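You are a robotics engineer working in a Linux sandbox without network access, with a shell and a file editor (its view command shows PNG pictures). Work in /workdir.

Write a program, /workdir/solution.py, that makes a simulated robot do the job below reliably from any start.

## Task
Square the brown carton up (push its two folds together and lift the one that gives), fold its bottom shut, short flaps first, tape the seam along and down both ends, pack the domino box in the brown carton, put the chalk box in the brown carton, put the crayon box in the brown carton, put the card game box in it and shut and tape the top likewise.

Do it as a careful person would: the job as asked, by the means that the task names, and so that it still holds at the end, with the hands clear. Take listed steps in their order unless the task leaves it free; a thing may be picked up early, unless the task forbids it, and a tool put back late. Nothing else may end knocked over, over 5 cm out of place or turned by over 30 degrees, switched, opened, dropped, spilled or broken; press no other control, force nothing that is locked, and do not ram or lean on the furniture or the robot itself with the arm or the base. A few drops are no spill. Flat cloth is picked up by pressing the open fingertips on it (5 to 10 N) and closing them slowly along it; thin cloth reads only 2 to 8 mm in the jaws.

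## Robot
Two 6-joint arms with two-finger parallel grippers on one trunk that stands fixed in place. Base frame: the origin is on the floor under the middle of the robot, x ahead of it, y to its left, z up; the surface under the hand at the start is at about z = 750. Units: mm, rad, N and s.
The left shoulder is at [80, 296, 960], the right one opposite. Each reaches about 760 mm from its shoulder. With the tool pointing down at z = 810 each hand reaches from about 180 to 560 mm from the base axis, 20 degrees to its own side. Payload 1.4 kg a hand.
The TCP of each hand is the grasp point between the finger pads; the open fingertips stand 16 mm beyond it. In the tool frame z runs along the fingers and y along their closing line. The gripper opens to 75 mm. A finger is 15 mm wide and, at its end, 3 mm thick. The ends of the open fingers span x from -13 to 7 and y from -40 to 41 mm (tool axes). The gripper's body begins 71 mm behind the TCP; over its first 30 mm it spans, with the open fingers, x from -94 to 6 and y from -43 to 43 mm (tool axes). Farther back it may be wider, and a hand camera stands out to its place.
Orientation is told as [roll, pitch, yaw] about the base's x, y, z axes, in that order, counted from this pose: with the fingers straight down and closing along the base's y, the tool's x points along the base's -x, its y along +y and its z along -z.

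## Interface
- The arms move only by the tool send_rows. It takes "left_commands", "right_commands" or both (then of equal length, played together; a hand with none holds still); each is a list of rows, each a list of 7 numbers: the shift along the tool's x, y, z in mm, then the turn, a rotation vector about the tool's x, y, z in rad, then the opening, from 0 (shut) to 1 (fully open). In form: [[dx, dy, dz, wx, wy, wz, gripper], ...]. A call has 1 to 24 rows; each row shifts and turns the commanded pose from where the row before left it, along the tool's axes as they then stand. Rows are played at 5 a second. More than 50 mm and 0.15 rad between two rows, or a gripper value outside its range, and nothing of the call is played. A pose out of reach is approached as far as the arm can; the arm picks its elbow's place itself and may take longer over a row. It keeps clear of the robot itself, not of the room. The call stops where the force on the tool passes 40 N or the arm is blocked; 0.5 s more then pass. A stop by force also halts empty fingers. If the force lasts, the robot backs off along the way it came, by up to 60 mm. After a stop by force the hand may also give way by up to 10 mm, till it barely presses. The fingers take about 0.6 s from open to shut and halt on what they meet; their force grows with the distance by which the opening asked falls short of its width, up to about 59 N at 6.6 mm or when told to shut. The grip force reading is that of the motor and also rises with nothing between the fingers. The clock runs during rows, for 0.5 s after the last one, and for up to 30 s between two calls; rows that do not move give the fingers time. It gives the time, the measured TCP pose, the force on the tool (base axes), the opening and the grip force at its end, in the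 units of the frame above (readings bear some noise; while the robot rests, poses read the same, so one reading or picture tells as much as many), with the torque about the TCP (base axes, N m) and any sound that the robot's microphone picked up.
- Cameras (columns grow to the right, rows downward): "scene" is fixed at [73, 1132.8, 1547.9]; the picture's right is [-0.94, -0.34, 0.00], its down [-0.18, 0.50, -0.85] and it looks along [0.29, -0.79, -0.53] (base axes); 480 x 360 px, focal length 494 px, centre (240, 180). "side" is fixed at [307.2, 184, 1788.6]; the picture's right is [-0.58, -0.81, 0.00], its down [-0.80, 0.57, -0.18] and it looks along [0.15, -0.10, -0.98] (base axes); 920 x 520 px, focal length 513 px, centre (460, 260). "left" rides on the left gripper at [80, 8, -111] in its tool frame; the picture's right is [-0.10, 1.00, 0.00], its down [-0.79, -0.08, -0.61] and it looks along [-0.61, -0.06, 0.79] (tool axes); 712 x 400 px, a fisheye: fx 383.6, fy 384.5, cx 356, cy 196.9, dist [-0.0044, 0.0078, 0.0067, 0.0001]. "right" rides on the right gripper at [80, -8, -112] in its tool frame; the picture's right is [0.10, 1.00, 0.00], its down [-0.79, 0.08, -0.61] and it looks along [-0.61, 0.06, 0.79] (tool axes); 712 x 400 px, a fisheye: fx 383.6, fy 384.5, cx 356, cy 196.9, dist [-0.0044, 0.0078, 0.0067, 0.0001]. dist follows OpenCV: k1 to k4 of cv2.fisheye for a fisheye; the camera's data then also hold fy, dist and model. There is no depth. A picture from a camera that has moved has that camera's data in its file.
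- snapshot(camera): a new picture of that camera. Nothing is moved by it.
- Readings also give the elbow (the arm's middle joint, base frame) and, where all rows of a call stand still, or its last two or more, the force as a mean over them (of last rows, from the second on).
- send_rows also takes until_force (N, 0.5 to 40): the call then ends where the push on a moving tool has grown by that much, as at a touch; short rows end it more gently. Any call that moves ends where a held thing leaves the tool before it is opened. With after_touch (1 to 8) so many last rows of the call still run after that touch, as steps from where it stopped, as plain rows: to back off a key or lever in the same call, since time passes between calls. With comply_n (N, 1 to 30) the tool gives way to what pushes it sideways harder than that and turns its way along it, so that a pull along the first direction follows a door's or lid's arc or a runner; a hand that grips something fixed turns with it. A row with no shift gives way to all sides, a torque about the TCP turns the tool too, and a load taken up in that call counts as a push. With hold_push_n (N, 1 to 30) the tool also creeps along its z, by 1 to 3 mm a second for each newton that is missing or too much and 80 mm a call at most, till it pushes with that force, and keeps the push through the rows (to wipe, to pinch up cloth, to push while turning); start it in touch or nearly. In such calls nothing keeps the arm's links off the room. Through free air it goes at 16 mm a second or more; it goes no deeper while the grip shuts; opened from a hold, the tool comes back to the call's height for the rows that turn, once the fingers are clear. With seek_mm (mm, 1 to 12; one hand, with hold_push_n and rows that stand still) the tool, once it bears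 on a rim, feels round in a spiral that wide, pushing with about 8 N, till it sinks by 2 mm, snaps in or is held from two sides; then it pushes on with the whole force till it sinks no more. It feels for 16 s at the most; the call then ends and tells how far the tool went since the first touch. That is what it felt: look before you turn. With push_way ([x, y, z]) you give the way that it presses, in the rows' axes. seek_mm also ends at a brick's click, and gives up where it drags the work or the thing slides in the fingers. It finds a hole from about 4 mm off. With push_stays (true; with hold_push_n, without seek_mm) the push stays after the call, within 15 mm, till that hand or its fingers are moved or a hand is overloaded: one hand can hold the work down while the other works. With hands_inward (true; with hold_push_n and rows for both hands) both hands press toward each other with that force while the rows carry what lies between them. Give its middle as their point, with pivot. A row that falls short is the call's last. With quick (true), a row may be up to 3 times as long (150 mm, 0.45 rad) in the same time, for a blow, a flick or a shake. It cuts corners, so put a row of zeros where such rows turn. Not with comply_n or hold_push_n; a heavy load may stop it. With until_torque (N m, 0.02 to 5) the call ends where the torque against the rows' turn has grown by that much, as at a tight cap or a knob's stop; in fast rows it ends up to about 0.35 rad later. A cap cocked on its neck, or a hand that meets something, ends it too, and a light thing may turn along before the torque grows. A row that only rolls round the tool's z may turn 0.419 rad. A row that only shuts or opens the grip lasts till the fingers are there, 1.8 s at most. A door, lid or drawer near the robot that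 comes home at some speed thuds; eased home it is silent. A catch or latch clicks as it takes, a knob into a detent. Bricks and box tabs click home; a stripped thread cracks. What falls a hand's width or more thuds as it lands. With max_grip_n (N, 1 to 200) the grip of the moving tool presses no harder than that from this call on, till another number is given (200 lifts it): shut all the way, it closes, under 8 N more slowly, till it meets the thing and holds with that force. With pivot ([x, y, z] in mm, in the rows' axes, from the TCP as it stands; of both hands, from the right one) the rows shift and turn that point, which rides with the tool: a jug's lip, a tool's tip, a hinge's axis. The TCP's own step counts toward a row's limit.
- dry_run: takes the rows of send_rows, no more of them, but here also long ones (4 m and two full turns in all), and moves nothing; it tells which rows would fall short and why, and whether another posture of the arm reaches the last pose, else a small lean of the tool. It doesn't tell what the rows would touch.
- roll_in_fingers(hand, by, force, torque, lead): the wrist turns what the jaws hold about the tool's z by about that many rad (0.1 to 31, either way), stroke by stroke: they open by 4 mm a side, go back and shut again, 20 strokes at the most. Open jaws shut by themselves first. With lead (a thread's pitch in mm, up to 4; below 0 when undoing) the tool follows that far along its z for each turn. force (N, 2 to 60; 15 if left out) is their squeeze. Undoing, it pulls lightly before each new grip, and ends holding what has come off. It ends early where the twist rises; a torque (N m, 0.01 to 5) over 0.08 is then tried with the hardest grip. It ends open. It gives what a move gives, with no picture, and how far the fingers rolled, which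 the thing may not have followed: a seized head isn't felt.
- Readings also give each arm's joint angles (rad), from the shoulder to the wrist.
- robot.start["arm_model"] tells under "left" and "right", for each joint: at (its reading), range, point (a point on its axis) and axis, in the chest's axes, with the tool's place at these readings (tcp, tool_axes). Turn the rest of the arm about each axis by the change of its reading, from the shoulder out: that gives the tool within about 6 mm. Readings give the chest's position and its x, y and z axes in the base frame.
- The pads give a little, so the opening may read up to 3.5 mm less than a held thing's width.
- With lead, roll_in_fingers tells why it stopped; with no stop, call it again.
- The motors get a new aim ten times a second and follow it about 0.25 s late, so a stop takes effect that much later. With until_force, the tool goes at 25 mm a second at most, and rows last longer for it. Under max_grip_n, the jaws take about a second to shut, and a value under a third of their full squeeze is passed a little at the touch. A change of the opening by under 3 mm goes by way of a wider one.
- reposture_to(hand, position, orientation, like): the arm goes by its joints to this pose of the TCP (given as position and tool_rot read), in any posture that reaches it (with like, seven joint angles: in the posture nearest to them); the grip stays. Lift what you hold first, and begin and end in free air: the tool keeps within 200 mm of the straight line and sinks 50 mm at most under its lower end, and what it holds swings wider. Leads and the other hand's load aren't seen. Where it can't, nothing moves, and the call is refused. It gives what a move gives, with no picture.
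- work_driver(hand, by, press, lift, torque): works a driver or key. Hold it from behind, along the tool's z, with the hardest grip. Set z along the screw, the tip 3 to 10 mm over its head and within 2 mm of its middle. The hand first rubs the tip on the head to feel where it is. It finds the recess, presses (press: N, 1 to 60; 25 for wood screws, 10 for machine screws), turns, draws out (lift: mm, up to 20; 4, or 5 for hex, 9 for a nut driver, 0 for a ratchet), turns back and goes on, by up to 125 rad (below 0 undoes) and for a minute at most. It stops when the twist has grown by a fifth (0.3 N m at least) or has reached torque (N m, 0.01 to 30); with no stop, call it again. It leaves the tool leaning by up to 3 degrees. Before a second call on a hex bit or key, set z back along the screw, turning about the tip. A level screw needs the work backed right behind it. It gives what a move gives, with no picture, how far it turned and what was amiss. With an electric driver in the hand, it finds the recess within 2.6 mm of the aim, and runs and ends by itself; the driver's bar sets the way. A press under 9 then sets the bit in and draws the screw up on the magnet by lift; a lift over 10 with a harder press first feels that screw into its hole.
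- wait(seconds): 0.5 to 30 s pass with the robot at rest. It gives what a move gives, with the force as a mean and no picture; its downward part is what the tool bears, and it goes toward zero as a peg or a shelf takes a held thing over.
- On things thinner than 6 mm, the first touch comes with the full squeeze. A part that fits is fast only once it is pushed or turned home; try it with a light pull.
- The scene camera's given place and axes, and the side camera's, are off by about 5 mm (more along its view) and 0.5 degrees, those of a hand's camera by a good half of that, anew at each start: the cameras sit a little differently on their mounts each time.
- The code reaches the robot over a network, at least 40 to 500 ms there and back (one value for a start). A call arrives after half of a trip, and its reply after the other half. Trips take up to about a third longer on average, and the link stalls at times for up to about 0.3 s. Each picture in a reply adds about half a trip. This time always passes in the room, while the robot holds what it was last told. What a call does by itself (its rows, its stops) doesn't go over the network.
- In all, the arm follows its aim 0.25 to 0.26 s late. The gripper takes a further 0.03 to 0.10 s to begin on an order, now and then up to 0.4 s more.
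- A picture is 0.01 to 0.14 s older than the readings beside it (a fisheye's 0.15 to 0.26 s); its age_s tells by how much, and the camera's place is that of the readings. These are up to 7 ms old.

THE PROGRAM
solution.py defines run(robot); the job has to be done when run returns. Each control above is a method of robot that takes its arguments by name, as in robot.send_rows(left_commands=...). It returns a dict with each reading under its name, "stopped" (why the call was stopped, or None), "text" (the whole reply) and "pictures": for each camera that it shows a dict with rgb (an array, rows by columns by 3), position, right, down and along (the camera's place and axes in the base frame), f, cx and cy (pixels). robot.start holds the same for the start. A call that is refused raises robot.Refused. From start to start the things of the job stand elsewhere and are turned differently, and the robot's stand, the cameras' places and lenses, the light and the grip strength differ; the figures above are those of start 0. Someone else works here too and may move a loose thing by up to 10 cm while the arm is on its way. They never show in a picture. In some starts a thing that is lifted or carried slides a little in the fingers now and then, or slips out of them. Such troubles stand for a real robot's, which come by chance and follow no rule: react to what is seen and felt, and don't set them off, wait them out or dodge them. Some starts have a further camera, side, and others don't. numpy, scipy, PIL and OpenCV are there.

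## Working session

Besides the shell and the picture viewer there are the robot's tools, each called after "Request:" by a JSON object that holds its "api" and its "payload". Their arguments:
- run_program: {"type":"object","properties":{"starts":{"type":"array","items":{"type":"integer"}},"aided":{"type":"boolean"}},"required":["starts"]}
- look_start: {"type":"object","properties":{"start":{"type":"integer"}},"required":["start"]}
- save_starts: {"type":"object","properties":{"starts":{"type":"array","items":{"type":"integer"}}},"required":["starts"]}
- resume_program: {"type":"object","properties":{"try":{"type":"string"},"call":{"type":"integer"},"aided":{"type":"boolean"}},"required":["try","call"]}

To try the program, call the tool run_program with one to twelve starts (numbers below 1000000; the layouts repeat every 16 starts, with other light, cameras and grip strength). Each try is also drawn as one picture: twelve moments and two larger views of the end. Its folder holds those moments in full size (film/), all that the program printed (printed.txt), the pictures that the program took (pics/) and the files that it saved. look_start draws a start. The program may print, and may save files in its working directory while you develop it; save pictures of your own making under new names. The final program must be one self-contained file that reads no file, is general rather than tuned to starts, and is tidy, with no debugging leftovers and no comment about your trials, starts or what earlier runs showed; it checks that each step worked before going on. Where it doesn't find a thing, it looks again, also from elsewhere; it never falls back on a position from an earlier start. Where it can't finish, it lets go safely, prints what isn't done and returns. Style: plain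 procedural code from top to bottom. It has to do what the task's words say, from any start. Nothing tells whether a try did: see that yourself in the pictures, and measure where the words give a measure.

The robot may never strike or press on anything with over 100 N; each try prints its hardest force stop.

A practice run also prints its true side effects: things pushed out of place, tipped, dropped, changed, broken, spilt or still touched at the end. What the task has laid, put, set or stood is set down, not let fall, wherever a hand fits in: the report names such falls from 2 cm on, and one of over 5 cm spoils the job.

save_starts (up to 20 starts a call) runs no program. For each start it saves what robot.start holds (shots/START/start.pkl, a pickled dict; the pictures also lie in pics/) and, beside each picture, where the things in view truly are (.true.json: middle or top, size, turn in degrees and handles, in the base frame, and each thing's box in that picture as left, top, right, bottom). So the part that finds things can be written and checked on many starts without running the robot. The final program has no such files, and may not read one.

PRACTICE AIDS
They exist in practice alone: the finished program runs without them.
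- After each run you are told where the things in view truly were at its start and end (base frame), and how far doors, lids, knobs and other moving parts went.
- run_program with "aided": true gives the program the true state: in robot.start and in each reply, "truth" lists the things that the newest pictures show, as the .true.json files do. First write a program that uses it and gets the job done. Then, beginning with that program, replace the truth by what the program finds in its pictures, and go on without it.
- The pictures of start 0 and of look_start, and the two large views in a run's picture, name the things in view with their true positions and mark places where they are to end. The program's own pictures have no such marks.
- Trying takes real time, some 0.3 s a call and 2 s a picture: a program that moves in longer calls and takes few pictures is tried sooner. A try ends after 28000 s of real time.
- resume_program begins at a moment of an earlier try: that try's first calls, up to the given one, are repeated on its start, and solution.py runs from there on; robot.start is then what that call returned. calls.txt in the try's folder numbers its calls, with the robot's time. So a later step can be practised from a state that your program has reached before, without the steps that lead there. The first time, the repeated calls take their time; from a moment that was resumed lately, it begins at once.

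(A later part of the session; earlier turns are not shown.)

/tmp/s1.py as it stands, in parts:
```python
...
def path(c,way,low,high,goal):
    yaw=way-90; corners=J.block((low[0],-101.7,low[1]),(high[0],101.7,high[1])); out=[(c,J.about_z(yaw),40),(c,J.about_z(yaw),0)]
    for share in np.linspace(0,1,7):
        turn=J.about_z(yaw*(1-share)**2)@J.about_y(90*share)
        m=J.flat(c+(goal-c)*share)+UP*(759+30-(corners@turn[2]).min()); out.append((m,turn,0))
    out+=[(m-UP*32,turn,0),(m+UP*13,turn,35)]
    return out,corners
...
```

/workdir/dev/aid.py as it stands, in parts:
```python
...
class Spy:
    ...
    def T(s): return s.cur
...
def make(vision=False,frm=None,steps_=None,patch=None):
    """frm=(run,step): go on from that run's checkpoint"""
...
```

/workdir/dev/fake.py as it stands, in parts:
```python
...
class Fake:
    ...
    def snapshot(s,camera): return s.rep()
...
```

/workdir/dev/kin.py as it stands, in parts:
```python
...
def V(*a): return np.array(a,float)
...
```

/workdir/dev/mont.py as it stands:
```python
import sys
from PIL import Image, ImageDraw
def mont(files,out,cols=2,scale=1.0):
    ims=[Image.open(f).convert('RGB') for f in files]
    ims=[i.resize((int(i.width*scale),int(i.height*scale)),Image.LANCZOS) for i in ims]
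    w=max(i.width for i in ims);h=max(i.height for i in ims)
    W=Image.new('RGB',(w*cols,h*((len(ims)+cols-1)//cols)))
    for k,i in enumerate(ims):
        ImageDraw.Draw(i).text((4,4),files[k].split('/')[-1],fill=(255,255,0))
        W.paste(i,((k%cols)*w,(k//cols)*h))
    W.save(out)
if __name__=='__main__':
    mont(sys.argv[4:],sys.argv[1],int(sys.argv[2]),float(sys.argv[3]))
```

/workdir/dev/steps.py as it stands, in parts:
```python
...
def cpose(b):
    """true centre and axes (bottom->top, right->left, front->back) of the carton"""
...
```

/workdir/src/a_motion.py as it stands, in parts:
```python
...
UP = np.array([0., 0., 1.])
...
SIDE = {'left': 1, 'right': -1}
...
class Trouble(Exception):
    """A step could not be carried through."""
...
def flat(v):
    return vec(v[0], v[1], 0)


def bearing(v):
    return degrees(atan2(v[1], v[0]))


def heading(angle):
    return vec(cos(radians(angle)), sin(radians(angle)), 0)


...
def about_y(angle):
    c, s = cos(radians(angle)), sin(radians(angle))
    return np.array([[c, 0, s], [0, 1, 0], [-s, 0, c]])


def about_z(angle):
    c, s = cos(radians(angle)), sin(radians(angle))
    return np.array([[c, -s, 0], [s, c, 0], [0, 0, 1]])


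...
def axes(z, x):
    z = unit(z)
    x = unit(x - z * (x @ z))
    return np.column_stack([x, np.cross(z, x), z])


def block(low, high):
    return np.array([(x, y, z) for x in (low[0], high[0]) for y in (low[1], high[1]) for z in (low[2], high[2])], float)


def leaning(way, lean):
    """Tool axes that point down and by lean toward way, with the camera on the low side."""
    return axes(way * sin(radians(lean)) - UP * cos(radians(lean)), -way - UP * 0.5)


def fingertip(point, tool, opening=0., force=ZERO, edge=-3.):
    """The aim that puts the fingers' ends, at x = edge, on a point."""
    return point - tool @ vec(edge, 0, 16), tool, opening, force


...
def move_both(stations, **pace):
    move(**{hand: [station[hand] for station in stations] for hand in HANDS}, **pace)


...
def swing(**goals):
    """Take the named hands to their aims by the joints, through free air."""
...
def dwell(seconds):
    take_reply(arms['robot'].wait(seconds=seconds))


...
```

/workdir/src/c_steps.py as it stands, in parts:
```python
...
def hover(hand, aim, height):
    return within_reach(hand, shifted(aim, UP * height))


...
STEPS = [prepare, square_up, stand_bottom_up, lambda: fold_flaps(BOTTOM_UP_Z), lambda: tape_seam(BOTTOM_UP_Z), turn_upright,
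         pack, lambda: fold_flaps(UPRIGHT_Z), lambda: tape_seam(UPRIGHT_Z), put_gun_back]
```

Request:
{"api": "run_program", "payload": {"starts": [14,0,7,9], "aided": true}}

```text
start 14: the program ran to its end; ended at 122 s after 72 calls; force stops 0; side effects: none; picture: runs/041_start14/film.png
truly, at the start (base frame, mm): domino box middle [502.0, 206.0, 777.0], turned 116.0 degrees; brown carton inside top [345.0, 30.0, 832.0], turned -90.0 degrees; chalk box middle [300.0, -275.0, 774.0], turned 2.0 degrees; crayon box middle [313.0, 296.0, 773.0], turned -127.0 degrees; card game box middle [499.0, -278.0, 771.0], turned -105.0 degrees; brown carton back bottom flap middle [304.0, -110.0, 770.0], turned to 0.0 degrees (shut 90.0, open 0.0); brown carton left bottom flap middle [308.0, 60.0, 767.0], turned to 0.0 degrees (shut 90.0, open 0.0); brown carton back wall middle [390.0, -110.0, 770.0], turned to 178.0 degrees (shut 90.0, open 0.0); brown carton left wall middle [390.0, 60.0, 767.0], turned to 2.0 degrees (shut 90.0, open 0.0); brown carton front bottom flap middle [304.0, 30.0, 761.0], turned to 0.0 degrees (shut 90.0, open 0.0); black work board middle [390.0, -40.0, 754.0], turned -90.0 degrees; brown carton back top flap middle [476.0, -110.0, 770.0], turned to 0.0 degrees (shut 90.0, open 0.0); brown carton left top flap middle [472.0, 60.0, 767.0], turned to 0.0 degrees (shut 90.0, open 0.0); brown carton front top flap middle [476.0, 30.0, 761.0], turned to 0.0 degrees (shut 90.0, open 0.0); base tier left door middle [368.0, 434.0, 871.0], turned to 0.0 degrees (shut 0.0, open 150.0); red tape gun middle [398.0, -400.0, 788.0], turned 0.0 degrees
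truly, at the end (base frame, mm): brown carton middle [296.0, 31.0, 880.0], turned -102.0 degrees; domino box middle [515.0, 325.0, 777.0], turned -176.0 degrees; brown carton inside top [366.0, 15.0, 925.0], turned -102.0 degrees; chalk box middle [300.0, -275.0, 774.0], turned 2.0 degrees; crayon box middle [313.0, 296.0, 773.0], turned -127.0 degrees; card game box middle [499.0, -278.0, 771.0], turned -105.0 degrees; brown carton front bottom flap middle [296.0, 31.0, 967.0], turned to 0.1 degrees (shut 90.0, open 0.0); brown carton right bottom flap middle [347.0, -71.0, 963.0], turned to -0.0 degrees (shut 90.0, open 0.0); brown carton left bottom flap middle [390.0, 128.0, 963.0], turned to 0.0 degrees (shut 90.0, open 0.0); brown carton back bottom flap middle [440.0, 27.0, 967.0], turned to 0.0 degrees (shut 90.0, open 0.0); brown carton right wall middle [347.0, -71.0, 880.0], turned to 100.9 degrees (shut 90.0, open 0.0); brown carton left wall middle [390.0, 128.0, 880.0], turned to 100.9 degrees (shut 90.0, open 0.0); brown carton back wall middle [440.0, 27.0, 880.0], turned to 79.1 degrees (shut 90.0, open 0.0); brown carton right top flap middle [346.0, -71.0, 798.0], turned to -0.4 degrees (shut 90.0, open 0.0); brown carton front top flap middle [297.0, 31.0, 794.0], turned to 1.6 degrees (shut 90.0, open 0.0); brown carton left top flap middle [390.0, 128.0, 798.0], turned to 0.0 degrees (shut 90.0, open 0.0)
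truly, parts that move: brown carton back bottom flap turns from 90 (shut) to 0 (open) degrees: 0 at the start, 0 to 0 on the way, 0 at the end; brown carton left bottom flap turns from 90 (shut) to 0 (open) degrees: 0 at the start, 0 to 0 on the way, 0 at the end; brown carton back wall turns from 90 (shut) to 0 (open) degrees: 178 at the start, 45 to 178 on the way, 79.1 at the end; brown carton left wall turns from 90 (shut) to 0 (open) degrees: 2 at the start, 2 to 135 on the way, 100.9 at the end; brown carton front bottom flap turns from 90 (shut) to 0 (open) degrees: 0 at the start, 0 to 0.1 on the way, 0.1 at the end; brown carton back top flap turns from 90 (shut) to 0 (open) degrees: 0 at the start, 0 to 0 on the way, -0 at the end; brown carton left top flap turns from 90 (shut) to 0 (open) degrees: 0 at the start, 0 to 0 on the way, 0 at the end; brown carton front top flap turns from 90 (shut) to 0 (open) degrees: 0 at the start, 0 to 1.6 on the way, 1.6 at the end
step 0 call 0 t 0.0 C 390 -41 766 top 1.00 0.00 0.00 az 90 th 2 b 0 ? 0 0 t 0 ? 0 0
step 1 call 31 t 39.8 C 390 -40 766 top 1.00 0.00 -0.00 az 90 th 2 b 0 ? 0 0 t ? ? 0 0
step 2 call 62 t 99.3 C 389 30 833 top 1.00 0.00 -0.00 az 90 th 91 b 0 -0 0 0 t 0 -0 ? 0
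step 3 call 72 t 122.0 C 368 29 880 top -0.00 0.00 -1.00 az 78 th 101 b 0 -0 0 0 t 0 -0 2 ?
                                   ~~~~~~~~~~^^
  File "c_steps.py", line 744, in <lambda>
  File "c_steps.py", line 487, in fold_flaps
  File "c_steps.py", line 479, in repeat
  File "c_steps.py", line 428, in fold_short_flaps
  File "a_motion.py", line 328, in swing
job.Trouble: the left hand cannot reach
 C 368 29 880 top -0.00 0.00 -1.00 az 78 th 101 b 0 -0 0 0 t 0 -0 2 ?

start 0: the program ran to its end; ended at 237 s after 147 calls; force stops 0; side effects: none; picture: runs/041_start0/film.png
truly, at the start (base frame, mm): brown carton middle [480.0, 166.0, 761.0], turned -90.0 degrees; domino box middle [538.0, 413.0, 777.0], turned -88.0 degrees; brown carton inside top [435.0, 166.0, 832.0], turned -90.0 degrees; chalk box middle [390.0, -139.0, 774.0], turned 2.0 degrees; crayon box middle [426.0, 330.0, 773.0], turned -171.0 degrees; card game box middle [562.0, -149.0, 771.0], turned -14.0 degrees; brown carton left bottom flap middle [398.0, 196.0, 767.0], turned to 0.0 degrees (shut 90.0, open 0.0); brown carton front bottom flap middle [394.0, 166.0, 761.0], turned to 0.0 degrees (shut 90.0, open 0.0); brown carton back bottom flap middle [394.0, 26.0, 770.0], turned to 0.0 degrees (shut 90.0, open 0.0); brown carton left wall middle [480.0, 196.0, 767.0], turned to 2.0 degrees (shut 90.0, open 0.0); brown carton back wall middle [480.0, 26.0, 770.0], turned to 178.0 degrees (shut 90.0, open 0.0); black work board middle [480.0, 96.0, 754.0], turned -90.0 degrees; brown carton left top flap middle [563.0, 196.0, 767.0], turned to 0.0 degrees (shut 90.0, open 0.0); brown carton front top flap middle [566.0, 166.0, 761.0], turned to 0.0 degrees (shut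 90.0, open 0.0); brown carton back top flap middle [567.0, 26.0, 770.0], turned to 0.0 degrees (shut 90.0, open 0.0); base tier left door middle [436.0, 587.0, 871.0], turned to 0.0 degrees (shut 0.0, open 150.0)
truly, at the end (base frame, mm): brown carton middle [313.0, 27.0, 880.0], turned -100.0 degrees; domino box middle [538.0, 413.0, 777.0], turned -88.0 degrees; brown carton inside top [383.0, 15.0, 925.0], turned -100.0 degrees; chalk box middle [352.0, -221.0, 774.0], turned 12.0 degrees; crayon box middle [422.0, 361.0, 773.0], turned -171.0 degrees; card game box middle [424.0, -318.0, 786.0], turned -1.0 degrees; brown carton front bottom flap middle [313.0, 27.0, 967.0], turned to 0.1 degrees (shut 90.0, open 0.0); brown carton right bottom flap middle [368.0, -76.0, 963.0], turned to 0.1 degrees (shut 90.0, open 0.0); brown carton left bottom flap middle [401.0, 125.0, 963.0], turned to 0.0 degrees (shut 90.0, open 0.0); brown carton right wall middle [368.0, -76.0, 880.0], turned to 97.9 degrees (shut 90.0, open 0.0); brown carton back bottom flap middle [456.0, 22.0, 967.0], turned to 0.0 degrees (shut 90.0, open 0.0); brown carton left wall middle [401.0, 125.0, 880.0], turned to 97.9 degrees (shut 90.0, open 0.0); brown carton back wall middle [456.0, 22.0, 880.0], turned to 82.1 degrees (shut 90.0, open 0.0); brown carton right top flap middle [368.0, -76.0, 798.0], turned to 0.1 degrees (shut 90.0, open 0.0); brown carton front top flap middle [314.0, 27.0, 794.0], turned to 1.7 degrees (shut 90.0, open 0.0); brown carton left top flap middle [401.0, 125.0, 798.0], turned to 0.0 degrees (shut 90.0, open 0.0)
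truly, parts that move: brown carton left bottom flap turns from 90 (shut) to 0 (open) degrees: 0 at the start, 0 to 0 on the way, 0 at the end; brown carton front bottom flap turns from 90 (shut) to 0 (open) degrees: 0 at the start, 0 to 0.1 on the way, 0.1 at the end; brown carton back bottom flap turns from 90 (shut) to 0 (open) degrees: 0 at the start, 0 to 0 on the way, 0 at the end; brown carton left wall turns from 90 (shut) to 0 (open) degrees: 2 at the start, 2 to 135 on the way, 97.9 at the end; brown carton back wall turns from 90 (shut) to 0 (open) degrees: 178 at the start, 45 to 178 on the way, 82.1 at the end; brown carton left top flap turns from 90 (shut) to 0 (open) degrees: 0 at the start, 0 to 0 on the way, 0 at the end; brown carton front top flap turns from 90 (shut) to 0 (open) degrees: 0 at the start, 0 to 1.7 on the way, 1.7 at the end; brown carton back top flap turns from 90 (shut) to 0 (open) degrees: 0 at the start, 0 to 0 on the way, 0 at the end
step 0 call 0 t 0.0 C 480 95 766 top 1.00 0.00 -0.00 az 90 th 2 b 0 ? 0 0 t 0 ? 0 0
step 1 call 106 t 149.4 C 442 28 766 top 1.00 -0.02 -0.00 az 89 th 2 b 0 ? 0 0 t 0 ? 0 ?
step 2 call 137 t 213.2 C 442 96 833 top 1.00 -0.03 0.00 az 88 th 91 b 0 0 0 0 t 0 0 ? 0
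step 3 call 147 t 236.8 C 385 25 880 top 0.00 0.00 -1.00 az 81 th 98 b 0 0 0 0 t 0 0 2 ?
                                   ~~~~~~~~~~^^
  File "c_steps.py", line 744, in <lambda>
  File "c_steps.py", line 487, in fold_flaps
  File "c_steps.py", line 479, in repeat
  File "c_steps.py", line 428, in fold_short_flaps
  File "a_motion.py", line 328, in swing
job.Trouble: the left hand cannot reach
 C 385 25 880 top 0.00 0.00 -1.00 az 81 th 98 b 0 0 0 0 t 0 0 2 ?

start 7: the program ran to its end; ended at 172 s after 102 calls; force stops 0; side effects: base front was changed; picture: runs/041_start7/film.png
truly, at the start (base frame, mm): brown carton middle [331.0, 82.0, 761.0], turned -96.0 degrees; domino box middle [533.0, 178.0, 777.0], turned 82.0 degrees; brown carton inside top [287.0, 86.0, 832.0], turned -96.0 degrees; chalk box middle [288.0, -311.0, 774.0], turned -109.0 degrees; crayon box middle [433.0, 246.0, 773.0], turned 30.0 degrees; card game box middle [495.0, -323.0, 771.0], turned -69.0 degrees; base tier left door middle [336.0, 387.0, 871.0], turned to 0.0 degrees (shut 0.0, open 150.0); base tier front snap bead middle [445.0, 389.0, 967.0], slid to 0.0 (shut 0.0, open 4.0); brown carton back wall middle [316.0, -57.0, 770.0], turned to 178.0 degrees (shut 90.0, open 0.0); brown carton back bottom flap middle [230.0, -48.0, 770.0], turned to 0.0 degrees (shut 90.0, open 0.0); brown carton left wall middle [334.0, 112.0, 767.0], turned to 2.0 degrees (shut 90.0, open 0.0); brown carton back top flap middle [402.0, -67.0, 770.0], turned to 0.0 degrees (shut 90.0, open 0.0); black work board middle [390.0, -90.0, 754.0], turned -90.0 degrees; brown carton left bottom flap middle [252.0, 121.0, 767.0], turned to 0.0 degrees (shut 90.0, open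 0.0); base tier door frame middle [445.0, 387.0, 846.0], turned to 90.0 degrees (shut 0.0, open 90.0); brown carton left top flap middle [416.0, 103.0, 767.0], turned to 0.0 degrees (shut 90.0, open 0.0)
truly, at the end (base frame, mm): brown carton middle [341.0, 85.0, 761.0], turned -99.0 degrees; domino box middle [542.0, 277.0, 777.0], turned 82.0 degrees; brown carton inside top [297.0, 92.0, 832.0], turned -99.0 degrees; chalk box middle [288.0, -311.0, 774.0], turned -109.0 degrees; crayon box middle [286.0, 300.0, 773.0], turned 0.0 degrees; card game box middle [495.0, -323.0, 771.0], turned -69.0 degrees; brown carton left wall middle [358.0, 187.0, 833.0], turned to 91.4 degrees (shut 90.0, open 0.0); brown carton right wall middle [324.0, -14.0, 833.0], turned to 91.4 degrees (shut 90.0, open 0.0); brown carton right bottom flap middle [243.0, 0.0, 833.0], turned to 0.2 degrees (shut 90.0, open 0.0); brown carton left bottom flap middle [276.0, 201.0, 833.0], turned to 0.0 degrees (shut 90.0, open 0.0); brown carton left top flap middle [439.0, 173.0, 833.0], turned to 0.0 degrees (shut 90.0, open 0.0); brown carton right top flap middle [405.0, -27.0, 833.0], turned to -0.0 degrees (shut 90.0, open 0.0); black work board middle [390.0, -90.0, 754.0], turned -90.0 degrees; brown carton back wall middle [341.0, 88.0, 904.0], turned to 88.6 degrees (shut 90.0, open 0.0); brown carton back bottom flap middle [256.0, 103.0, 904.0], turned to 0.0 degrees (shut 90.0, open 0.0); brown carton back top flap middle [426.0, 74.0, 904.0], turned to 0.0 degrees (shut 90.0, open 0.0)
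truly, parts that move: base tier left door turns from 0 (shut) to 150 (open) degrees: 0 at the start, 0 to 0 on the way, 0 at the end; base tier front snap bead slides from 0 (shut) to 4 (open) mm: 0 at the start, 0 to 0 on the way, 0 at the end; brown carton back wall turns from 90 (shut) to 0 (open) degrees: 178 at the start, 45 to 178 on the way, 88.6 at the end; brown carton back bottom flap turns from 90 (shut) to 0 (open) degrees: 0 at the start, 0 to 0 on the way, 0 at the end; brown carton left wall turns from 90 (shut) to 0 (open) degrees: 2 at the start, 2 to 135 on the way, 91.4 at the end; brown carton back top flap turns from 90 (shut) to 0 (open) degrees: 0 at the start, 0 to 0 on the way, 0 at the end; brown carton left bottom flap turns from 90 (shut) to 0 (open) degrees: 0 at the start, 0 to 0 on the way, 0 at the end; base tier door frame turns from 0 (shut) to 90 (open) degrees: 90 at the start, -0 to 90 on the way, -0 at the end
step 0 call 0 t 0.0 C 323 12 766 top 0.99 -0.11 -0.00 az 84 th 2 b 0 ? ? 0 t 0 ? ? 0
step 1 call 70 t 99.7 C 334 14 765 top 0.99 -0.13 0.00 az 83 th 2 b 0 -0 0 0 t ? ? ? 0
step 2 call 101 t 165.8 C 341 87 833 top 0.99 -0.17 0.00 az 80 th 91 b 0 0 1 0 t 0 -0 ? 0
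    if i<(steps_ or len(J.STEPS)): J.STEPS[i]()
                                   ~~~~~~~~~~^^
  File "c_steps.py", line 390, in stand_bottom_up
  File "c_steps.py", line 371, in tip_over
  File "a_motion.py", line 262, in move_both
  File "a_motion.py", line 245, in move
job.Trouble: the right hand cannot reach
 C 341 87 833 top 0.99 -0.17 0.00 az 80 th 91 b 0 0 ? 0 t 0 -0 ? 0

start 9: the program ran to its end; ended at 160 s after 74 calls; force stops 0; side effects: toy carton front bottom is still touched; picture: runs/041_start9/film.png
truly, at the start (base frame, mm): domino box middle [513.0, 315.0, 777.0], turned -111.0 degrees; brown carton inside top [345.0, 80.0, 832.0], turned -90.0 degrees; chalk box middle [235.0, -83.0, 774.0], turned -96.0 degrees; crayon box middle [234.0, 249.0, 773.0], turned 110.0 degrees; card game box middle [515.0, -232.0, 771.0], turned 25.0 degrees; brown carton back bottom flap middle [304.0, -60.0, 770.0], turned to 0.0 degrees (shut 90.0, open 0.0); brown carton left bottom flap middle [308.0, 110.0, 767.0], turned to 0.0 degrees (shut 90.0, open 0.0); brown carton left wall middle [390.0, 110.0, 767.0], turned to 2.0 degrees (shut 90.0, open 0.0); brown carton back wall middle [390.0, -60.0, 770.0], turned to 178.0 degrees (shut 90.0, open 0.0); brown carton right wall middle [390.0, -90.0, 763.0], turned to 2.0 degrees (shut 90.0, open 0.0); brown carton front bottom flap middle [304.0, 80.0, 761.0], turned to 0.0 degrees (shut 90.0, open 0.0); brown carton left top flap middle [472.0, 110.0, 767.0], turned to 0.0 degrees (shut 90.0, open 0.0); black work board middle [390.0, 10.0, 754.0], turned -90.0 degrees; brown carton front top flap middle [476.0, 80.0, 761.0], turned to 0.0 degrees (shut 90.0, open 0.0);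 brown carton back top flap middle [476.0, -60.0, 770.0], turned to 0.0 degrees (shut 90.0, open 0.0); base tier left door middle [358.0, 484.0, 871.0], turned to 0.0 degrees (shut 0.0, open 150.0)
truly, at the end (base frame, mm): brown carton middle [292.0, 63.0, 810.0], turned -121.0 degrees; domino box middle [586.0, 382.0, 777.0], turned -172.0 degrees; brown carton inside top [285.0, 68.0, 894.0], turned -121.0 degrees; chalk box middle [239.0, -233.0, 774.0], turned -96.0 degrees; crayon box middle [234.0, 249.0, 773.0], turned 110.0 degrees; card game box middle [515.0, -232.0, 771.0], turned 25.0 degrees; brown carton back bottom flap middle [256.0, 39.0, 972.0], turned to 0.5 degrees (shut 90.0, open 0.0); brown carton left bottom flap middle [297.0, 156.0, 909.0], turned to 0.0 degrees (shut 90.0, open 0.0); brown carton back wall middle [323.0, -2.0, 935.0], turned to 106.5 degrees (shut 90.0, open 0.0); brown carton right bottom flap middle [191.0, -17.0, 908.0], turned to -0.1 degrees (shut 90.0, open 0.0); brown carton right wall middle [254.0, -56.0, 872.0], turned to 73.5 degrees (shut 90.0, open 0.0); brown carton left wall middle [361.0, 118.0, 873.0], turned to 73.5 degrees (shut 90.0, open 0.0); brown carton front bottom flap middle [226.0, 104.0, 848.0], turned to 1.4 degrees (shut 90.0, open 0.0); brown carton back top flap middle [389.0, -42.0, 896.0], turned to 1.6 degrees (shut 90.0, open 0.0); brown carton right top flap middle [318.0, -94.0, 836.0], turned to 0.3 degrees (shut 90.0, open 0.0); brown carton left top flap middle [424.0, 79.0, 837.0], turned to -0.0 degrees (shut 90.0, open 0.0)
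truly, parts that move: brown carton back bottom flap turns from 90 (shut) to 0 (open) degrees: 0 at the start, 0 to 0.5 on the way, 0.5 at the end; brown carton left bottom flap turns from 90 (shut) to 0 (open) degrees: 0 at the start, 0 to 0 on the way, 0 at the end; brown carton left wall turns from 90 (shut) to 0 (open) degrees: 2 at the start, 2 to 135 on the way, 73.5 at the end; brown carton back wall turns from 90 (shut) to 0 (open) degrees: 178 at the start, 45 to 178 on the way, 106.5 at the end; brown carton right wall turns from 90 (shut) to 0 (open) degrees: 2 at the start, 2 to 135 on the way, 73.5 at the end; brown carton front bottom flap turns from 90 (shut) to 0 (open) degrees: 0 at the start, 0 to 1.4 on the way, 1.4 at the end; brown carton left top flap turns from 90 (shut) to 0 (open) degrees: 0 at the start, 0 to 0 on the way, -0 at the end; brown carton front top flap turns from 90 (shut) to 0 (open) degrees: 0 at the start, 0 to 6.5 on the way, 2.8 at the end
step 0 call 0 t 0.0 C 390 10 766 top 1.00 0.00 0.00 az 90 th 2 b 0 ? 0 0 t 0 ? 0 0
step 1 call 33 t 58.0 C 390 9 765 top 1.00 -0.01 -0.00 az 90 th 2 b 0 -0 0 0 t 0 ? 0 ?
step 2 call 64 t 130.0 C 389 81 833 top 1.00 0.00 -0.00 az 90 th 92 b 0 -0 0 0 t 0 -0 ? 0
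  File "/workdir/dev/aid.py", line 72, in <lambda>
    J.__dict__.update(survey=survey,see_tube=see_tube,see_carton=lambda l:carton(f'carton {l}',l),see_carton_on_side=lambda:carton('side'),
                                                                          ~~~~~~^^^^^^^^^^^^^^^^^
  File "/workdir/dev/aid.py", line 55, in carton
    if abs(R[2,0]-want)>0.15 or level and abs(c[2]-level)>12: raise J.Trouble('carton stands wrong')
                                                              ^^^^^^^^^^^^^^^^^^^^^^^^^^^^^^^^^^^^^^
job.Trouble: carton stands wrong
 C 307 31 872 top 0.77 -0.47 -0.43 az 59 th 74 b 0 -0 1 0 t -0 0 ? 2
```

```bash
cd /workdir; cat > dev/tr.sh <<'E'
#!/bin/bash
# tr.sh RUN pattern
grep -E "$2" /workdir/runs/$1/trace.txt | sed -E 's/ t [-0-9?]+ [-0-9?]+ [-0-9?]+ [-0-9?]+//; s/<[a-z_]+:[0-9]+//; s/ b [-0?1]+ [-0?1]+ [-0?1]+ [-0?1]+//; s/top 1.00 -?0.0. -?0.0. //' | cut -c1-${3:-150}
E
chmod +x dev/tr.sh; dev/tr.sh 041_start7 slide_flat | head -16; dev/tr.sh 041_start0 slide_flat| head -16; for s in 14 9; do dev/tr.sh 041_start$s tip_over; done; python dev/mont.py v/a.png 2 0.9 runs/041_start7/film/$(ls runs/041_start7/film | sed -n 1p) runs/041_start7/film/$(ls runs/041_start7/film | tail -1); ls runs/041_start7/film
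```

```text
35 t54 approach:74 l[-1 -4 -1 F -0 -0 0 w75] | C 323 12 765 top 0.99 -0.11 0.00 az 84 th 2 
36 t55 approach:75 l[-1 -2 -1 F -1 1 0 w75] | C 323 12 765 top 0.99 -0.11 0.00 az 84 th 2 
37 t56 slide_flat_carton:207 l[-1 -1 2 F -0 -1 0 w75] | C 323 12 765 top 0.99 -0.11 0.00 az 84 th 2 
38 t58 slide_flat_carton:208 l[-0 -2 8 F -0 -0 4 w75] | C 323 12 766 top 0.99 -0.11 0.00 az 84 th 2 
39 t59 slide_flat_carton:209 l[0 -1 4 F -1 -1 8 w75] | C 323 12 765 top 0.99 -0.11 0.00 az 84 th 2 
40 t62 slide_flat_carton:211 l[-39 4 5 F -5 -0 8 w75] | C 325 12 765 top 0.99 -0.11 -0.00 az 84 th 2 
41 t63 slide_flat_carton:212 l[-3 -2 -3 F 0 -1 -1 w75] | C 326 12 766 top 0.99 -0.12 -0.00 az 83 th 2 
42 t64 lift_away:79 l[-2 -2 -3 F 1 -1 -1 w75] | C 326 12 766 top 0.99 -0.12 -0.00 az 83 th 2 
43 t67 slide_flat_carton:215 l[1 -3 0 F -2 0 -2 w75] | C 326 13 766 top 0.99 -0.12 0.01 az 83 th 2 
47 t70 approach:74 l[-2 -1 -0 F 1 -1 0 w75] | C 326 13 765 top 0.99 -0.12 0.00 az 83 th 2 
48 t71 approach:75 l[-2 -2 -0 F 1 0 2 w75] | C 326 13 765 top 0.99 -0.12 0.00 az 83 th 2 
49 t72 slide_flat_carton:207 l[0 -2 1 F 1 1 1 w75] | C 326 13 765 top 0.99 -0.12 0.00 az 83 th 2 
50 t74 slide_flat_carton:208 l[1 -1 8 F -1 -1 4 w75] | C 326 12 766 top 0.99 -0.12 -0.00 az 83 th 2 
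51 t75 slide_flat_carton:209 l[1 -1 4 F 0 -1 9 w75] | C 326 12 765 top 0.99 -0.12 -0.00 az 83 th 2 
52 t78 slide_flat_carton:211 l[-37 3 5 F -4 -2 8 w75] | C 329 13 765 top 0.99 -0.12 -0.00 az 83 th 2 
53 t80 slide_flat_carton:212 l[-2 -2 -4 F -0 -0 -1 w75] | C 330 13 766 top 0.99 -0.12 -0.00 az 83 th 2 
49 t69 approach:74 l[-0 -0 2 F -3 1 -1 w75] | C 480 96 766 az 90 th 2 
50 t70 approach:75 l[1 -1 5 F 0 -0 -0 w75] | C 480 96 766 az 90 th 2 
51 t72 slide_flat_carton:207 l[2 -2 3 F 0 -0 0 w75] | C 480 96 766 az 90 th 2 
52 t73 slide_flat_carton:208 l[2 -1 9 F -2 0 2 w75] | C 480 96 766 az 90 th 2 
53 t74 slide_flat_carton:209 l[2 -1 4 F -1 1 6 w75] | C 480 96 765 az 90 th 2 
54 t78 slide_flat_carton:211 l[22 11 5 F 2 3 8 w75] | C 473 84 766 az 89 th 2 
55 t79 slide_flat_carton:212 l[1 4 -4 F -0 -1 -1 w75] | C 473 83 765 az 88 th 2 
56 t80 lift_away:79 l[3 2 -1 F 1 -1 -0 w75] | C 473 83 765 az 88 th 2 
57 t83 slide_flat_carton:215 l[2 -1 -1 F 1 -0 1 w75] | C 473 83 765 az 88 th 2 
83 t122 approach:74 l[-3 2 -2 F -2 2 -1 w75] | C 473 82 766 az 88 th 2 
84 t123 approach:75 l[-0 2 2 F 0 0 1 w75] | C 473 82 766 az 88 th 2 
85 t124 slide_flat_carton:207 l[0 1 2 F 1 0 1 w75] | C 473 82 766 az 88 th 2 
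86 t126 slide_flat_carton:208 l[2 0 10 F 1 -0 3 w75] | C 473 82 765 az 88 th 2 
87 t127 slide_flat_carton:209 l[2 0 4 F 1 0 7 w75] | C 473 82 765 az 88 th 2 
88 t130 slide_flat_carton:211 l[20 16 6 F 2 3 7 w75] | C 442 29 765 az 89 th 2 
89 t131 slide_flat_carton:212 l[0 4 -6 F -2 1 -0 w75] | C 442 29 766 az 89 th 2 
63 t104 tip_over:370 l[0 -1 1 F 0 0 -0 w0] r[1 1 1 F 0 0 0 w70] | C 389 30 833 az 90 th 91 
64 t105 tip_over:371 l[1 -1 0 F 0 1 2 w0] r[-1 1 1 F -0 0 1 w70] | C 389 29 833 az 90 th 91 
65 t107 tip_over:372 l[-3 1 -2 F -1 6 -0 w0] r[2 -2 2 F -0 -7 0 w70] | C 392 30 833 az 92 th 92 
66 t113 tip_over:378 l[3 -2 2 F 1 4 -0 w0] r[-4 2 2 F -2 -5 1 w70] | C 365 24 901 top 0.25 -0.01 -0.97 az 78 th 108 
67 t115 tip_over:380 l[1 -0 1 F -0 1 -0 w0] r[0 1 5 F -0 -1 0 w70] | C 368 25 880 top 0.00 0.00 -1.00 az 77 th 107 
68 t117 tip_over:381 l[-3 -1 -4 F 1 1 -1 w0] r[0 -0 -2 F -1 -0 -0 w70] | C 368 29 880 top -0.00 -0.00 -1.00 az 78 th 101 
69 t122 tip_over:384 l[1 -1 -3 F -0 1 -1 w75] r[1 -1 -1 F 2 1 1 w75] | C 368 29 880 top -0.00 0.00 -1.00 az 78 th 101 
65 t137 tip_over:370 l[-1 -0 0 F 1 -0 0 w0] r[3 -3 2 F 1 -0 1 w70] | C 389 81 833 az 90 th 92 
66 t138 tip_over:371 l[0 1 1 F 1 0 0 w0] r[0 -2 1 F 1 -2 1 w70] | C 389 81 833 az 90 th 92 
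67 t141 tip_over:372 l[-1 -1 -1 F -2 6 0 w0] r[-1 0 1 F 1 -5 0 w70] | C 389 82 833 az 90 th 91 
68 t147 tip_over:378 l[-3 -9 5 F 1 -0 -0 w0] r[-1 13 9 F -0 -0 0 w70] | C 315 40 874 top 0.77 -0.47 -0.44 az 59 th 84 
69 t149 tip_over:380 l[-2 -4 1 F -0 0 -1 w0] r[4 7 21 F -1 -0 4 w70] | C 316 36 874 top 0.75 -0.46 -0.48 az 58 th 81 
70 t152 tip_over:381 l[-3 -1 -2 F -0 0 -0 w0] r[-0 2 -3 F 0 1 -1 w70] | C 307 31 873 top 0.77 -0.47 -0.44 az 59 th 74 
71 t157 tip_over:384 l[-1 1 -1 F 2 -1 0 w75] r[2 -1 -1 F 0 -1 -1 w75] | C 307 31 872 top 0.77 -0.47 -0.43 az 59 th 74 
00_0s.png
01_15s.png
02_29s.png
03_46s.png
04_64s.png
05_74s.png
06_91s.png
07_101s.png
08_119s.png
09_140s.png
10_157s.png
11_172s.png
```

View /workdir/runs/041_start7/film.png

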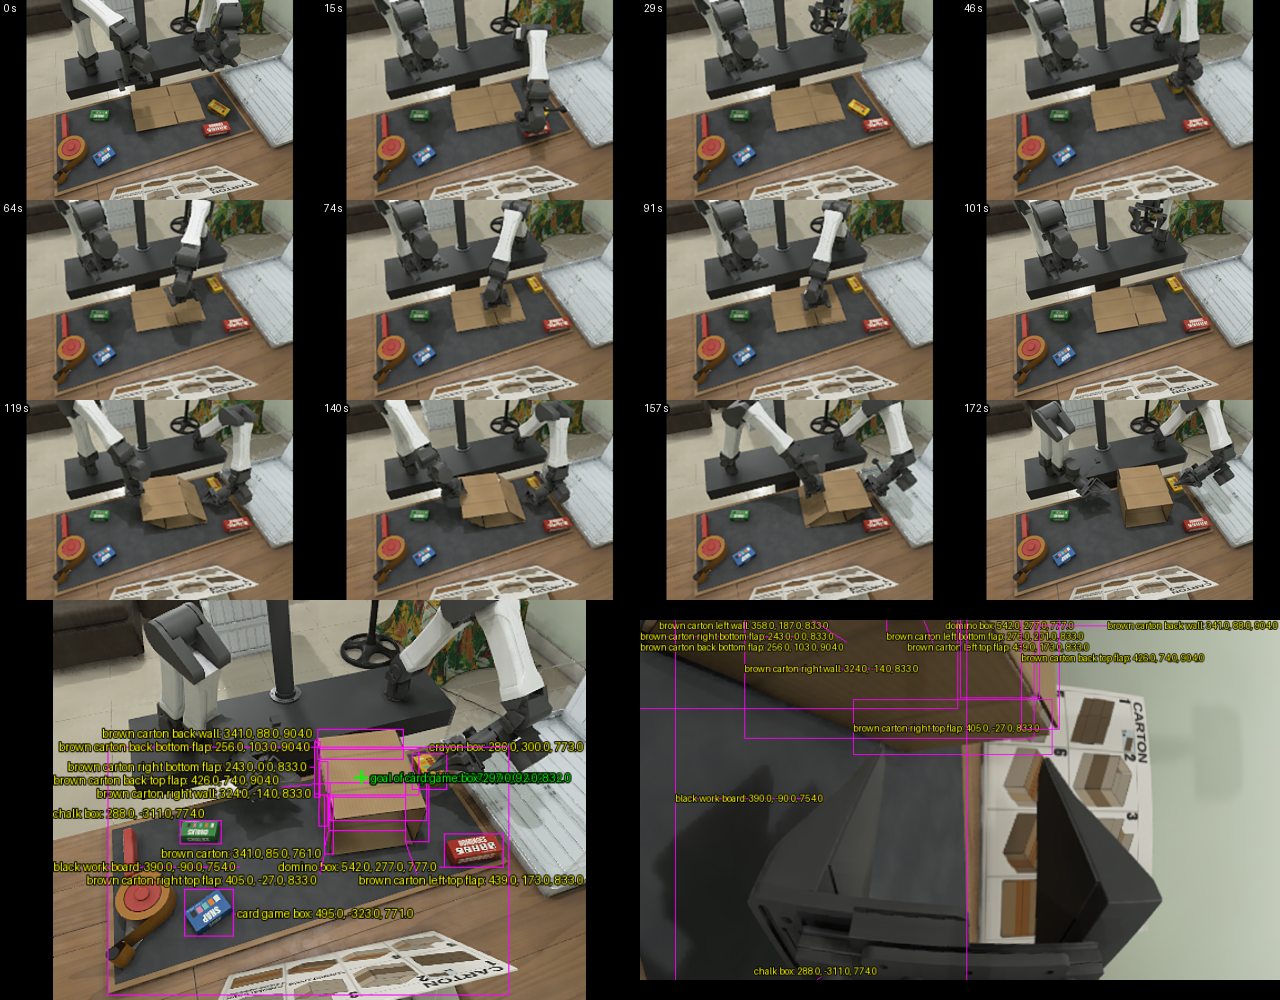

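```bash
cd /workdir && cat dev/hand.py | head -30 | cut -c1-200; cat > dev/e2.py <<'E'
from math import *
import numpy as np, os, steps
def patch(J,spy,TR):
    J.NOSNAP=1; V=J.vec; UP=J.UP; fake=type(spy.r).__name__=='Fake2'; W=J.world
    def true():
        if fake: return W['spot']+UP*833,np.eye(3),90
        return steps.cpose(spy)
    def trial(F=6,slant=46,ph=30,w=70,lift=26,roll=0,lean=60,r0=-60,cam=-1,off=(0,0),n=1,pace=22):
        c,R,th=true(); ax=R[:,0]; standing=abs(ax[2])>0.9
        if not standing and abs(ax[2])>0.1: raise J.Trouble('tilted')
        e=R@V(0,-cos(radians(th)),sin(radians(th))); long=R[:,1]*np.sign(R[1,1])
        fw=e if standing else ax; fw=fw*np.sign(fw[0]); yaw=J.bearing(fw)
        half=(72,121) if standing else (121,72); corners=J.block((-half[0],-101,-half[1]),(half[0],101,half[1])); goal=W['spot']
        t0=J.about_z(yaw); skew=(long*101.7-t0[:,1]*101.7)
        def clamps(m,turn,f=0.,out=0.,k=0.):
            o={}
            for h in J.HANDS:
                ow=turn[:,1]*J.SIDE[h]; p=m+ow*(102.7+out)+skew*J.SIDE[h]*(1-k)+turn@V(off[0],0,off[1])
                if h=='left': o[h]=J.fingertip(p,J.leaning(J.heading(-92),lean)@J.about_z(r0-roll*k),0.,-ow*f)
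                else:
                    fo=turn@J.about_y(ph)[:,0]; o[h]=J.fingertip(p,J.axes(fo*sin(radians(slant))-ow*cos(radians(slant)),(fo+ow)*cam),w/75,-ow*f,-4.*cam)
            return o
        up=lambda s,z:{h:J.hover(h,a,z) for h,a in s.items()}
        J.swing(**up(clamps(c,t0,out=45),45)); J.move_both([clamps(c,t0,out=20)]); J.move_both([clamps(c,t0,1.),clamps(c,t0,F)],step=6,rest=1)
        Rel=t0.T@R; out=[]
        def log(m,turn):
            if fake: return
            o=true()
            if o is None: out.append('?'); return
            c2,R2,th2=o; l=R2[:,1]*np.sign(R2[1,1])*101.7; a=R2[:,0] if not standing else R2@V(0,-cos(radians(th2)),sin(radians(th2))); a=turn.T@a; a*=np.sign(a[0])
            dl,dr=turn.T@(c2+l-m),turn.T@(c2-l-m)
            out.append(f"lag{degrees(atan2(a[2],a[0])):.0f} th{th2:.0f} L{dl[0]:.0f},{dl[2]:.0f} R{dr[0]:.0f},{dr[2]:.0f} F{-spy.last['right_wrist_force'][1]:.0f}")
        log(c,t0); st=[]
        for i,k in enumerate(np.linspace(0,1,11)):
            turn=J.about_z(yaw*(1-k)**2)@J.about_y(90*k); m=J.flat(c+(goal-c)*k)+UP*(759+lift-(corners@turn[2]).min()); st.append(clamps(m,turn,F,k=k))
            if i in((0,2,4,6,8,10) if n else (10,)): J.move_both(st,step=pace,rest=1); st=[]; log(m,turn)
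        m=m-UP*(lift+2); J.move_both([clamps(m,turn,F,k=1),clamps(m,turn,1.,k=1)],step=6,rest=1); log(m,turn)
        J.move_both([up(clamps(m,turn,out=15,k=1),8),up(clamps(m,turn,out=35,k=1),45)],step=12); log(m,turn)
        W['bulk']=goal,0,(242,203),1001
        print(' | '.join(out),flush=True)
    def exp():
        for t in TR:
            print(t,flush=True)
            try: trial(**t)
            except J.Trouble as e:
                print(e)
                if 'reach' not in str(e): break
    J.STEPS[2]=exp
E
cat > solution.py <<'E'
import sys; sys.path.insert(0,'/workdir/dev')
import aid,e2
TR=[{},{},dict(F=10),dict(F=10),dict(slant=33),dict(slant=33),dict(roll=70),dict(roll=70)]
run=aid.make(frm=('041_start9',2),steps_=3,patch=lambda J,s:e2.patch(J,s,TR))
E
SOL=1 python dev/fake2.py 041_start9 2 | cut -c1-150
```

```text
from lib import *
BOXES=[((-94,-43,-101),(6,43,-71)),((-78,-32,-240),(-14,32,-101)),((-18,-11,-135),(98,11,-105)),((-50,-14,-71),(7,14,-30)),((-94,-20,-71),(7,20,-55))]
def pts():
    P=[]
    for lo,hi in BOXES:
        g=[np.linspace(a,b,max(2,int((b-a)/22)+1)) for a,b in zip(lo,hi)]
        P+=[(x,y,z) for x in g[0] for y in g[1] for z in g[2]]
    return np.array(P)
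HP=pts()
def dbox(Q,lo,hi):
    d=np.maximum(np.array(lo)-Q,Q-np.array(hi)); return (np.linalg.norm(np.maximum(d,0),axis=1)+np.minimum(d.max(1),0)).min()
def hh(a,b):
    Q=(a[0]+HP@a[1].T-b[0])@b[1]; return min(dbox(Q,*B) for B in BOXES)
def poke(tipp,d,lean,roll):
    R=frame(d*sin(radians(lean))-UP*cos(radians(lean)),x=-d-UP*0.5*(lean>5))@Rz(radians(roll)); return tip(R,tipp),R
step 2 call 64 t 130.0 
{}
   FAKE carton left [] -19

{}

{'F': 10}

{'F': 10}

{'slant': 33}

{'slant': 33}

{'roll': 70}

{'roll': 70}

step 3 call 152 t 181.0 
call 64 time 181.00000000000009
```

Request:
{"api": "resume_program", "payload": {"try": "041_start9", "call": 64, "aided": true}}

```text
start 9: the program ran to its end; ended at 158 s after 11 calls; force stops 0; side effects: toy carton front bottom is still touched; picture: runs/042_start9/film.png
truly, at the start (base frame, mm): domino box middle [513.0, 315.0, 777.0], turned -111.0 degrees; brown carton inside top [345.0, 80.0, 832.0], turned -90.0 degrees; chalk box middle [235.0, -83.0, 774.0], turned -96.0 degrees; crayon box middle [234.0, 249.0, 773.0], turned 110.0 degrees; card game box middle [515.0, -232.0, 771.0], turned 25.0 degrees; brown carton back bottom flap middle [304.0, -60.0, 770.0], turned to 0.0 degrees (shut 90.0, open 0.0); brown carton left bottom flap middle [308.0, 110.0, 767.0], turned to 0.0 degrees (shut 90.0, open 0.0); brown carton left wall middle [390.0, 110.0, 767.0], turned to 2.0 degrees (shut 90.0, open 0.0); brown carton back wall middle [390.0, -60.0, 770.0], turned to 178.0 degrees (shut 90.0, open 0.0); brown carton right wall middle [390.0, -90.0, 763.0], turned to 2.0 degrees (shut 90.0, open 0.0); brown carton front bottom flap middle [304.0, 80.0, 761.0], turned to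 0.0 degrees (shut 90.0, open 0.0); brown carton left top flap middle [472.0, 110.0, 767.0], turned to 0.0 degrees (shut 90.0, open 0.0); black work board middle [390.0, 10.0, 754.0], turned -90.0 degrees; brown carton front top flap middle [476.0, 80.0, 761.0], turned to 0.0 degrees (shut 90.0, open 0.0); brown carton back top flap middle [476.0, -60.0, 770.0], turned to 0.0 degrees (shut 90.0, open 0.0); base tier left door middle [358.0, 484.0, 871.0], turned to 0.0 degrees (shut 0.0, open 150.0)
truly, at the end (base frame, mm): domino box middle [586.0, 382.0, 777.0], turned -172.0 degrees; brown carton inside top [279.0, 53.0, 894.0], turned -113.0 degrees; chalk box middle [239.0, -233.0, 774.0], turned -96.0 degrees; crayon box middle [234.0, 249.0, 773.0], turned 110.0 degrees; card game box middle [515.0, -232.0, 771.0], turned 25.0 degrees; brown carton left wall middle [354.0, 123.0, 875.0], turned to 83.6 degrees (shut 90.0, open 0.0); brown carton left bottom flap middle [285.0, 153.0, 910.0], turned to 0.0 degrees (shut 90.0, open 0.0); brown carton right top flap middle [342.0, -92.0, 839.0], turned to 1.4 degrees (shut 90.0, open 0.0); brown carton back top flap middle [410.0, -20.0, 901.0], turned to 1.5 degrees (shut 90.0, open 0.0); brown carton left top flap middle [422.0, 94.0, 839.0], turned to -0.0 degrees (shut 90.0, open 0.0); brown carton right wall middle [273.0, -64.0, 874.0], turned to 83.6 degrees (shut 90.0, open 0.0); brown carton back wall middle [338.0, 11.0, 939.0], turned to 96.4 degrees (shut 90.0, open 0.0); brown carton back bottom flap middle [267.0, 42.0, 976.0], turned to 0.5 degrees (shut 90.0, open 0.0); brown carton right bottom flap middle [205.0, -34.0, 909.0], turned to -0.1 degrees (shut 90.0, open 0.0); brown carton front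 bottom flap middle [217.0, 80.0, 848.0], turned to 1.4 degrees (shut 90.0, open 0.0); brown carton front top flap middle [360.0, 18.0, 774.0], turned to 2.6 degrees (shut 90.0, open 0.0)
truly, parts that move: brown carton back bottom flap turns from 90 (shut) to 0 (open) degrees: 0 at the start, 0 to 0.5 on the way, 0.5 at the end; brown carton left bottom flap turns from 90 (shut) to 0 (open) degrees: 0 at the start, 0 to 0 on the way, 0 at the end; brown carton left wall turns from 90 (shut) to 0 (open) degrees: 2 at the start, 2 to 135 on the way, 83.6 at the end; brown carton back wall turns from 90 (shut) to 0 (open) degrees: 178 at the start, 45 to 178 on the way, 96.4 at the end; brown carton right wall turns from 90 (shut) to 0 (open) degrees: 2 at the start, 2 to 135 on the way, 83.6 at the end; brown carton front bottom flap turns from 90 (shut) to 0 (open) degrees: 0 at the start, 0 to 1.4 on the way, 1.4 at the end; brown carton left top flap turns from 90 (shut) to 0 (open) degrees: 0 at the start, 0 to 0 on the way, -0 at the end; brown carton front top flap turns from 90 (shut) to 0 (open) degrees: 0 at the start, 0 to 7.3 on the way, 2.6 at the end
step 2 call 64 t 131.9 C 389 81 833 top 1.00 0.00 -0.00 az 90 th 92 b 0 -0 0 0 t 0 -0 ? 0
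{}
lag0 th91 L0,1 R1,0 F6 | lag-0 th97 L0,-3 R1,-25 F4 | lag6 th103 L1,-2 R1,-38 F4 | lag7 th103 L0,-1 R3,-38 F4 | lag11 th106 L-3,2 R5,-45 F4 | lag37 th105 L-1,-1 R8,-92 F2 | lag54 th106 L-3,-4 R24,-84 F1 | lag52 th99 L-4,-2 R-4,-80 F1 | lag63 th84 L4,-25 R4,-105 F-0
{}
tilted
step 3 call 75 t 157.8 C 313 30 874 top 0.83 -0.36 -0.43 az 67 th 84 b 0 -0 1 0 t -0 1 3 2
```

```bash
cd /workdir && dev/tr.sh 042_start9 . | head -6; python - <<'E'
p='dev/e2.py'; s=open(p).read()
s=s.replace("n=1,pace=22):","n=1,pace=22,test=0,snap=0):")
s=s.replace("        log(c,t0); st=[]\n","""        log(c,t0); st=[]
        if test:
            m=c+UP*lift; J.move_both([clamps(m,t0,F)],step=pace,rest=1); log(m,t0)
            if snap and not fake:
                for cn in('scene','side','right'): spy.snapshot(camera=cn)
            J.dwell(2); log(m,t0)
            J.move_both([clamps(c,t0,F),clamps(c,t0,1.),clamps(c,t0,out=20)],step=8); J.move_both([up(clamps(c,t0,out=45),45)])
            print(' | '.join(out),flush=True); return
""")
open(p,'w').write(s)
E
cat > solution.py <<'E'
import sys; sys.path.insert(0,'/workdir/dev')
import aid,e2
TR=[dict(test=1,**k) for k in [dict(snap=1),dict(slant=33),dict(slant=20),dict(slant=10),dict(w=0),dict(w=35),dict(cam=1,slant=33),dict(cam=1,slant=20),dict(F=3),dict(F=10),dict(pace=5)]]
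run=aid.make(frm=('041_start9',2),steps_=3,patch=lambda J,s:e2.patch(J,s,TR))
E
SOL=1 python dev/fake2.py 041_start9 2 | cut -c1-150 | grep -v '^$'
```

```text
65 t137  l[0 -0 -0 F -0 0 -1 w0] r[3 -1 1 F 1 1 1 w70] | C 389 81 833 az 90 th 92 
66 t138  l[0 1 0 F 0 -0 -0 w0] r[0 -1 -1 F 0 -1 2 w70] | C 389 81 833 az 90 th 92 
67 t141  l[-1 -0 -0 F -0 5 -1 w0] r[-1 0 1 F 0 -6 -1 w70] | C 389 82 833 az 90 th 91 
68 t142  l[-1 -1 -3 F 0 5 0 w0] r[1 1 -1 F 0 -4 -0 w70] | C 389 82 843 az 90 th 97 
69 t144  l[1 -2 -3 F 1 5 1 w0] r[-4 3 -3 F -1 -4 -1 w70] | C 382 70 872 top 0.98 -0.02 -0.21 az 87 th 103 
70 t146  l[1 -2 -4 F -1 4 -0 w0] r[-4 4 -4 F -1 -4 -1 w70] | C 374 60 898 top 0.87 -0.01 -0.49 az 84 th 103 
step 2 call 64 t 130.0 
{'test': 1, 'snap': 1}
   FAKE carton left [] -19
{'test': 1, 'slant': 33}
{'test': 1, 'slant': 20}
   FAKE table right [] -7
{'test': 1, 'slant': 10}
   FAKE low right [] -5
{'test': 1, 'w': 0}
{'test': 1, 'w': 35}
{'test': 1, 'cam': 1, 'slant': 33}
   FAKE reach right [] -0.01
{'test': 1, 'cam': 1, 'slant': 20}
{'test': 1, 'F': 3}
{'test': 1, 'F': 10}
{'test': 1, 'pace': 5}
step 3 call 143 t 158.2 
call 64 time 158.2
```

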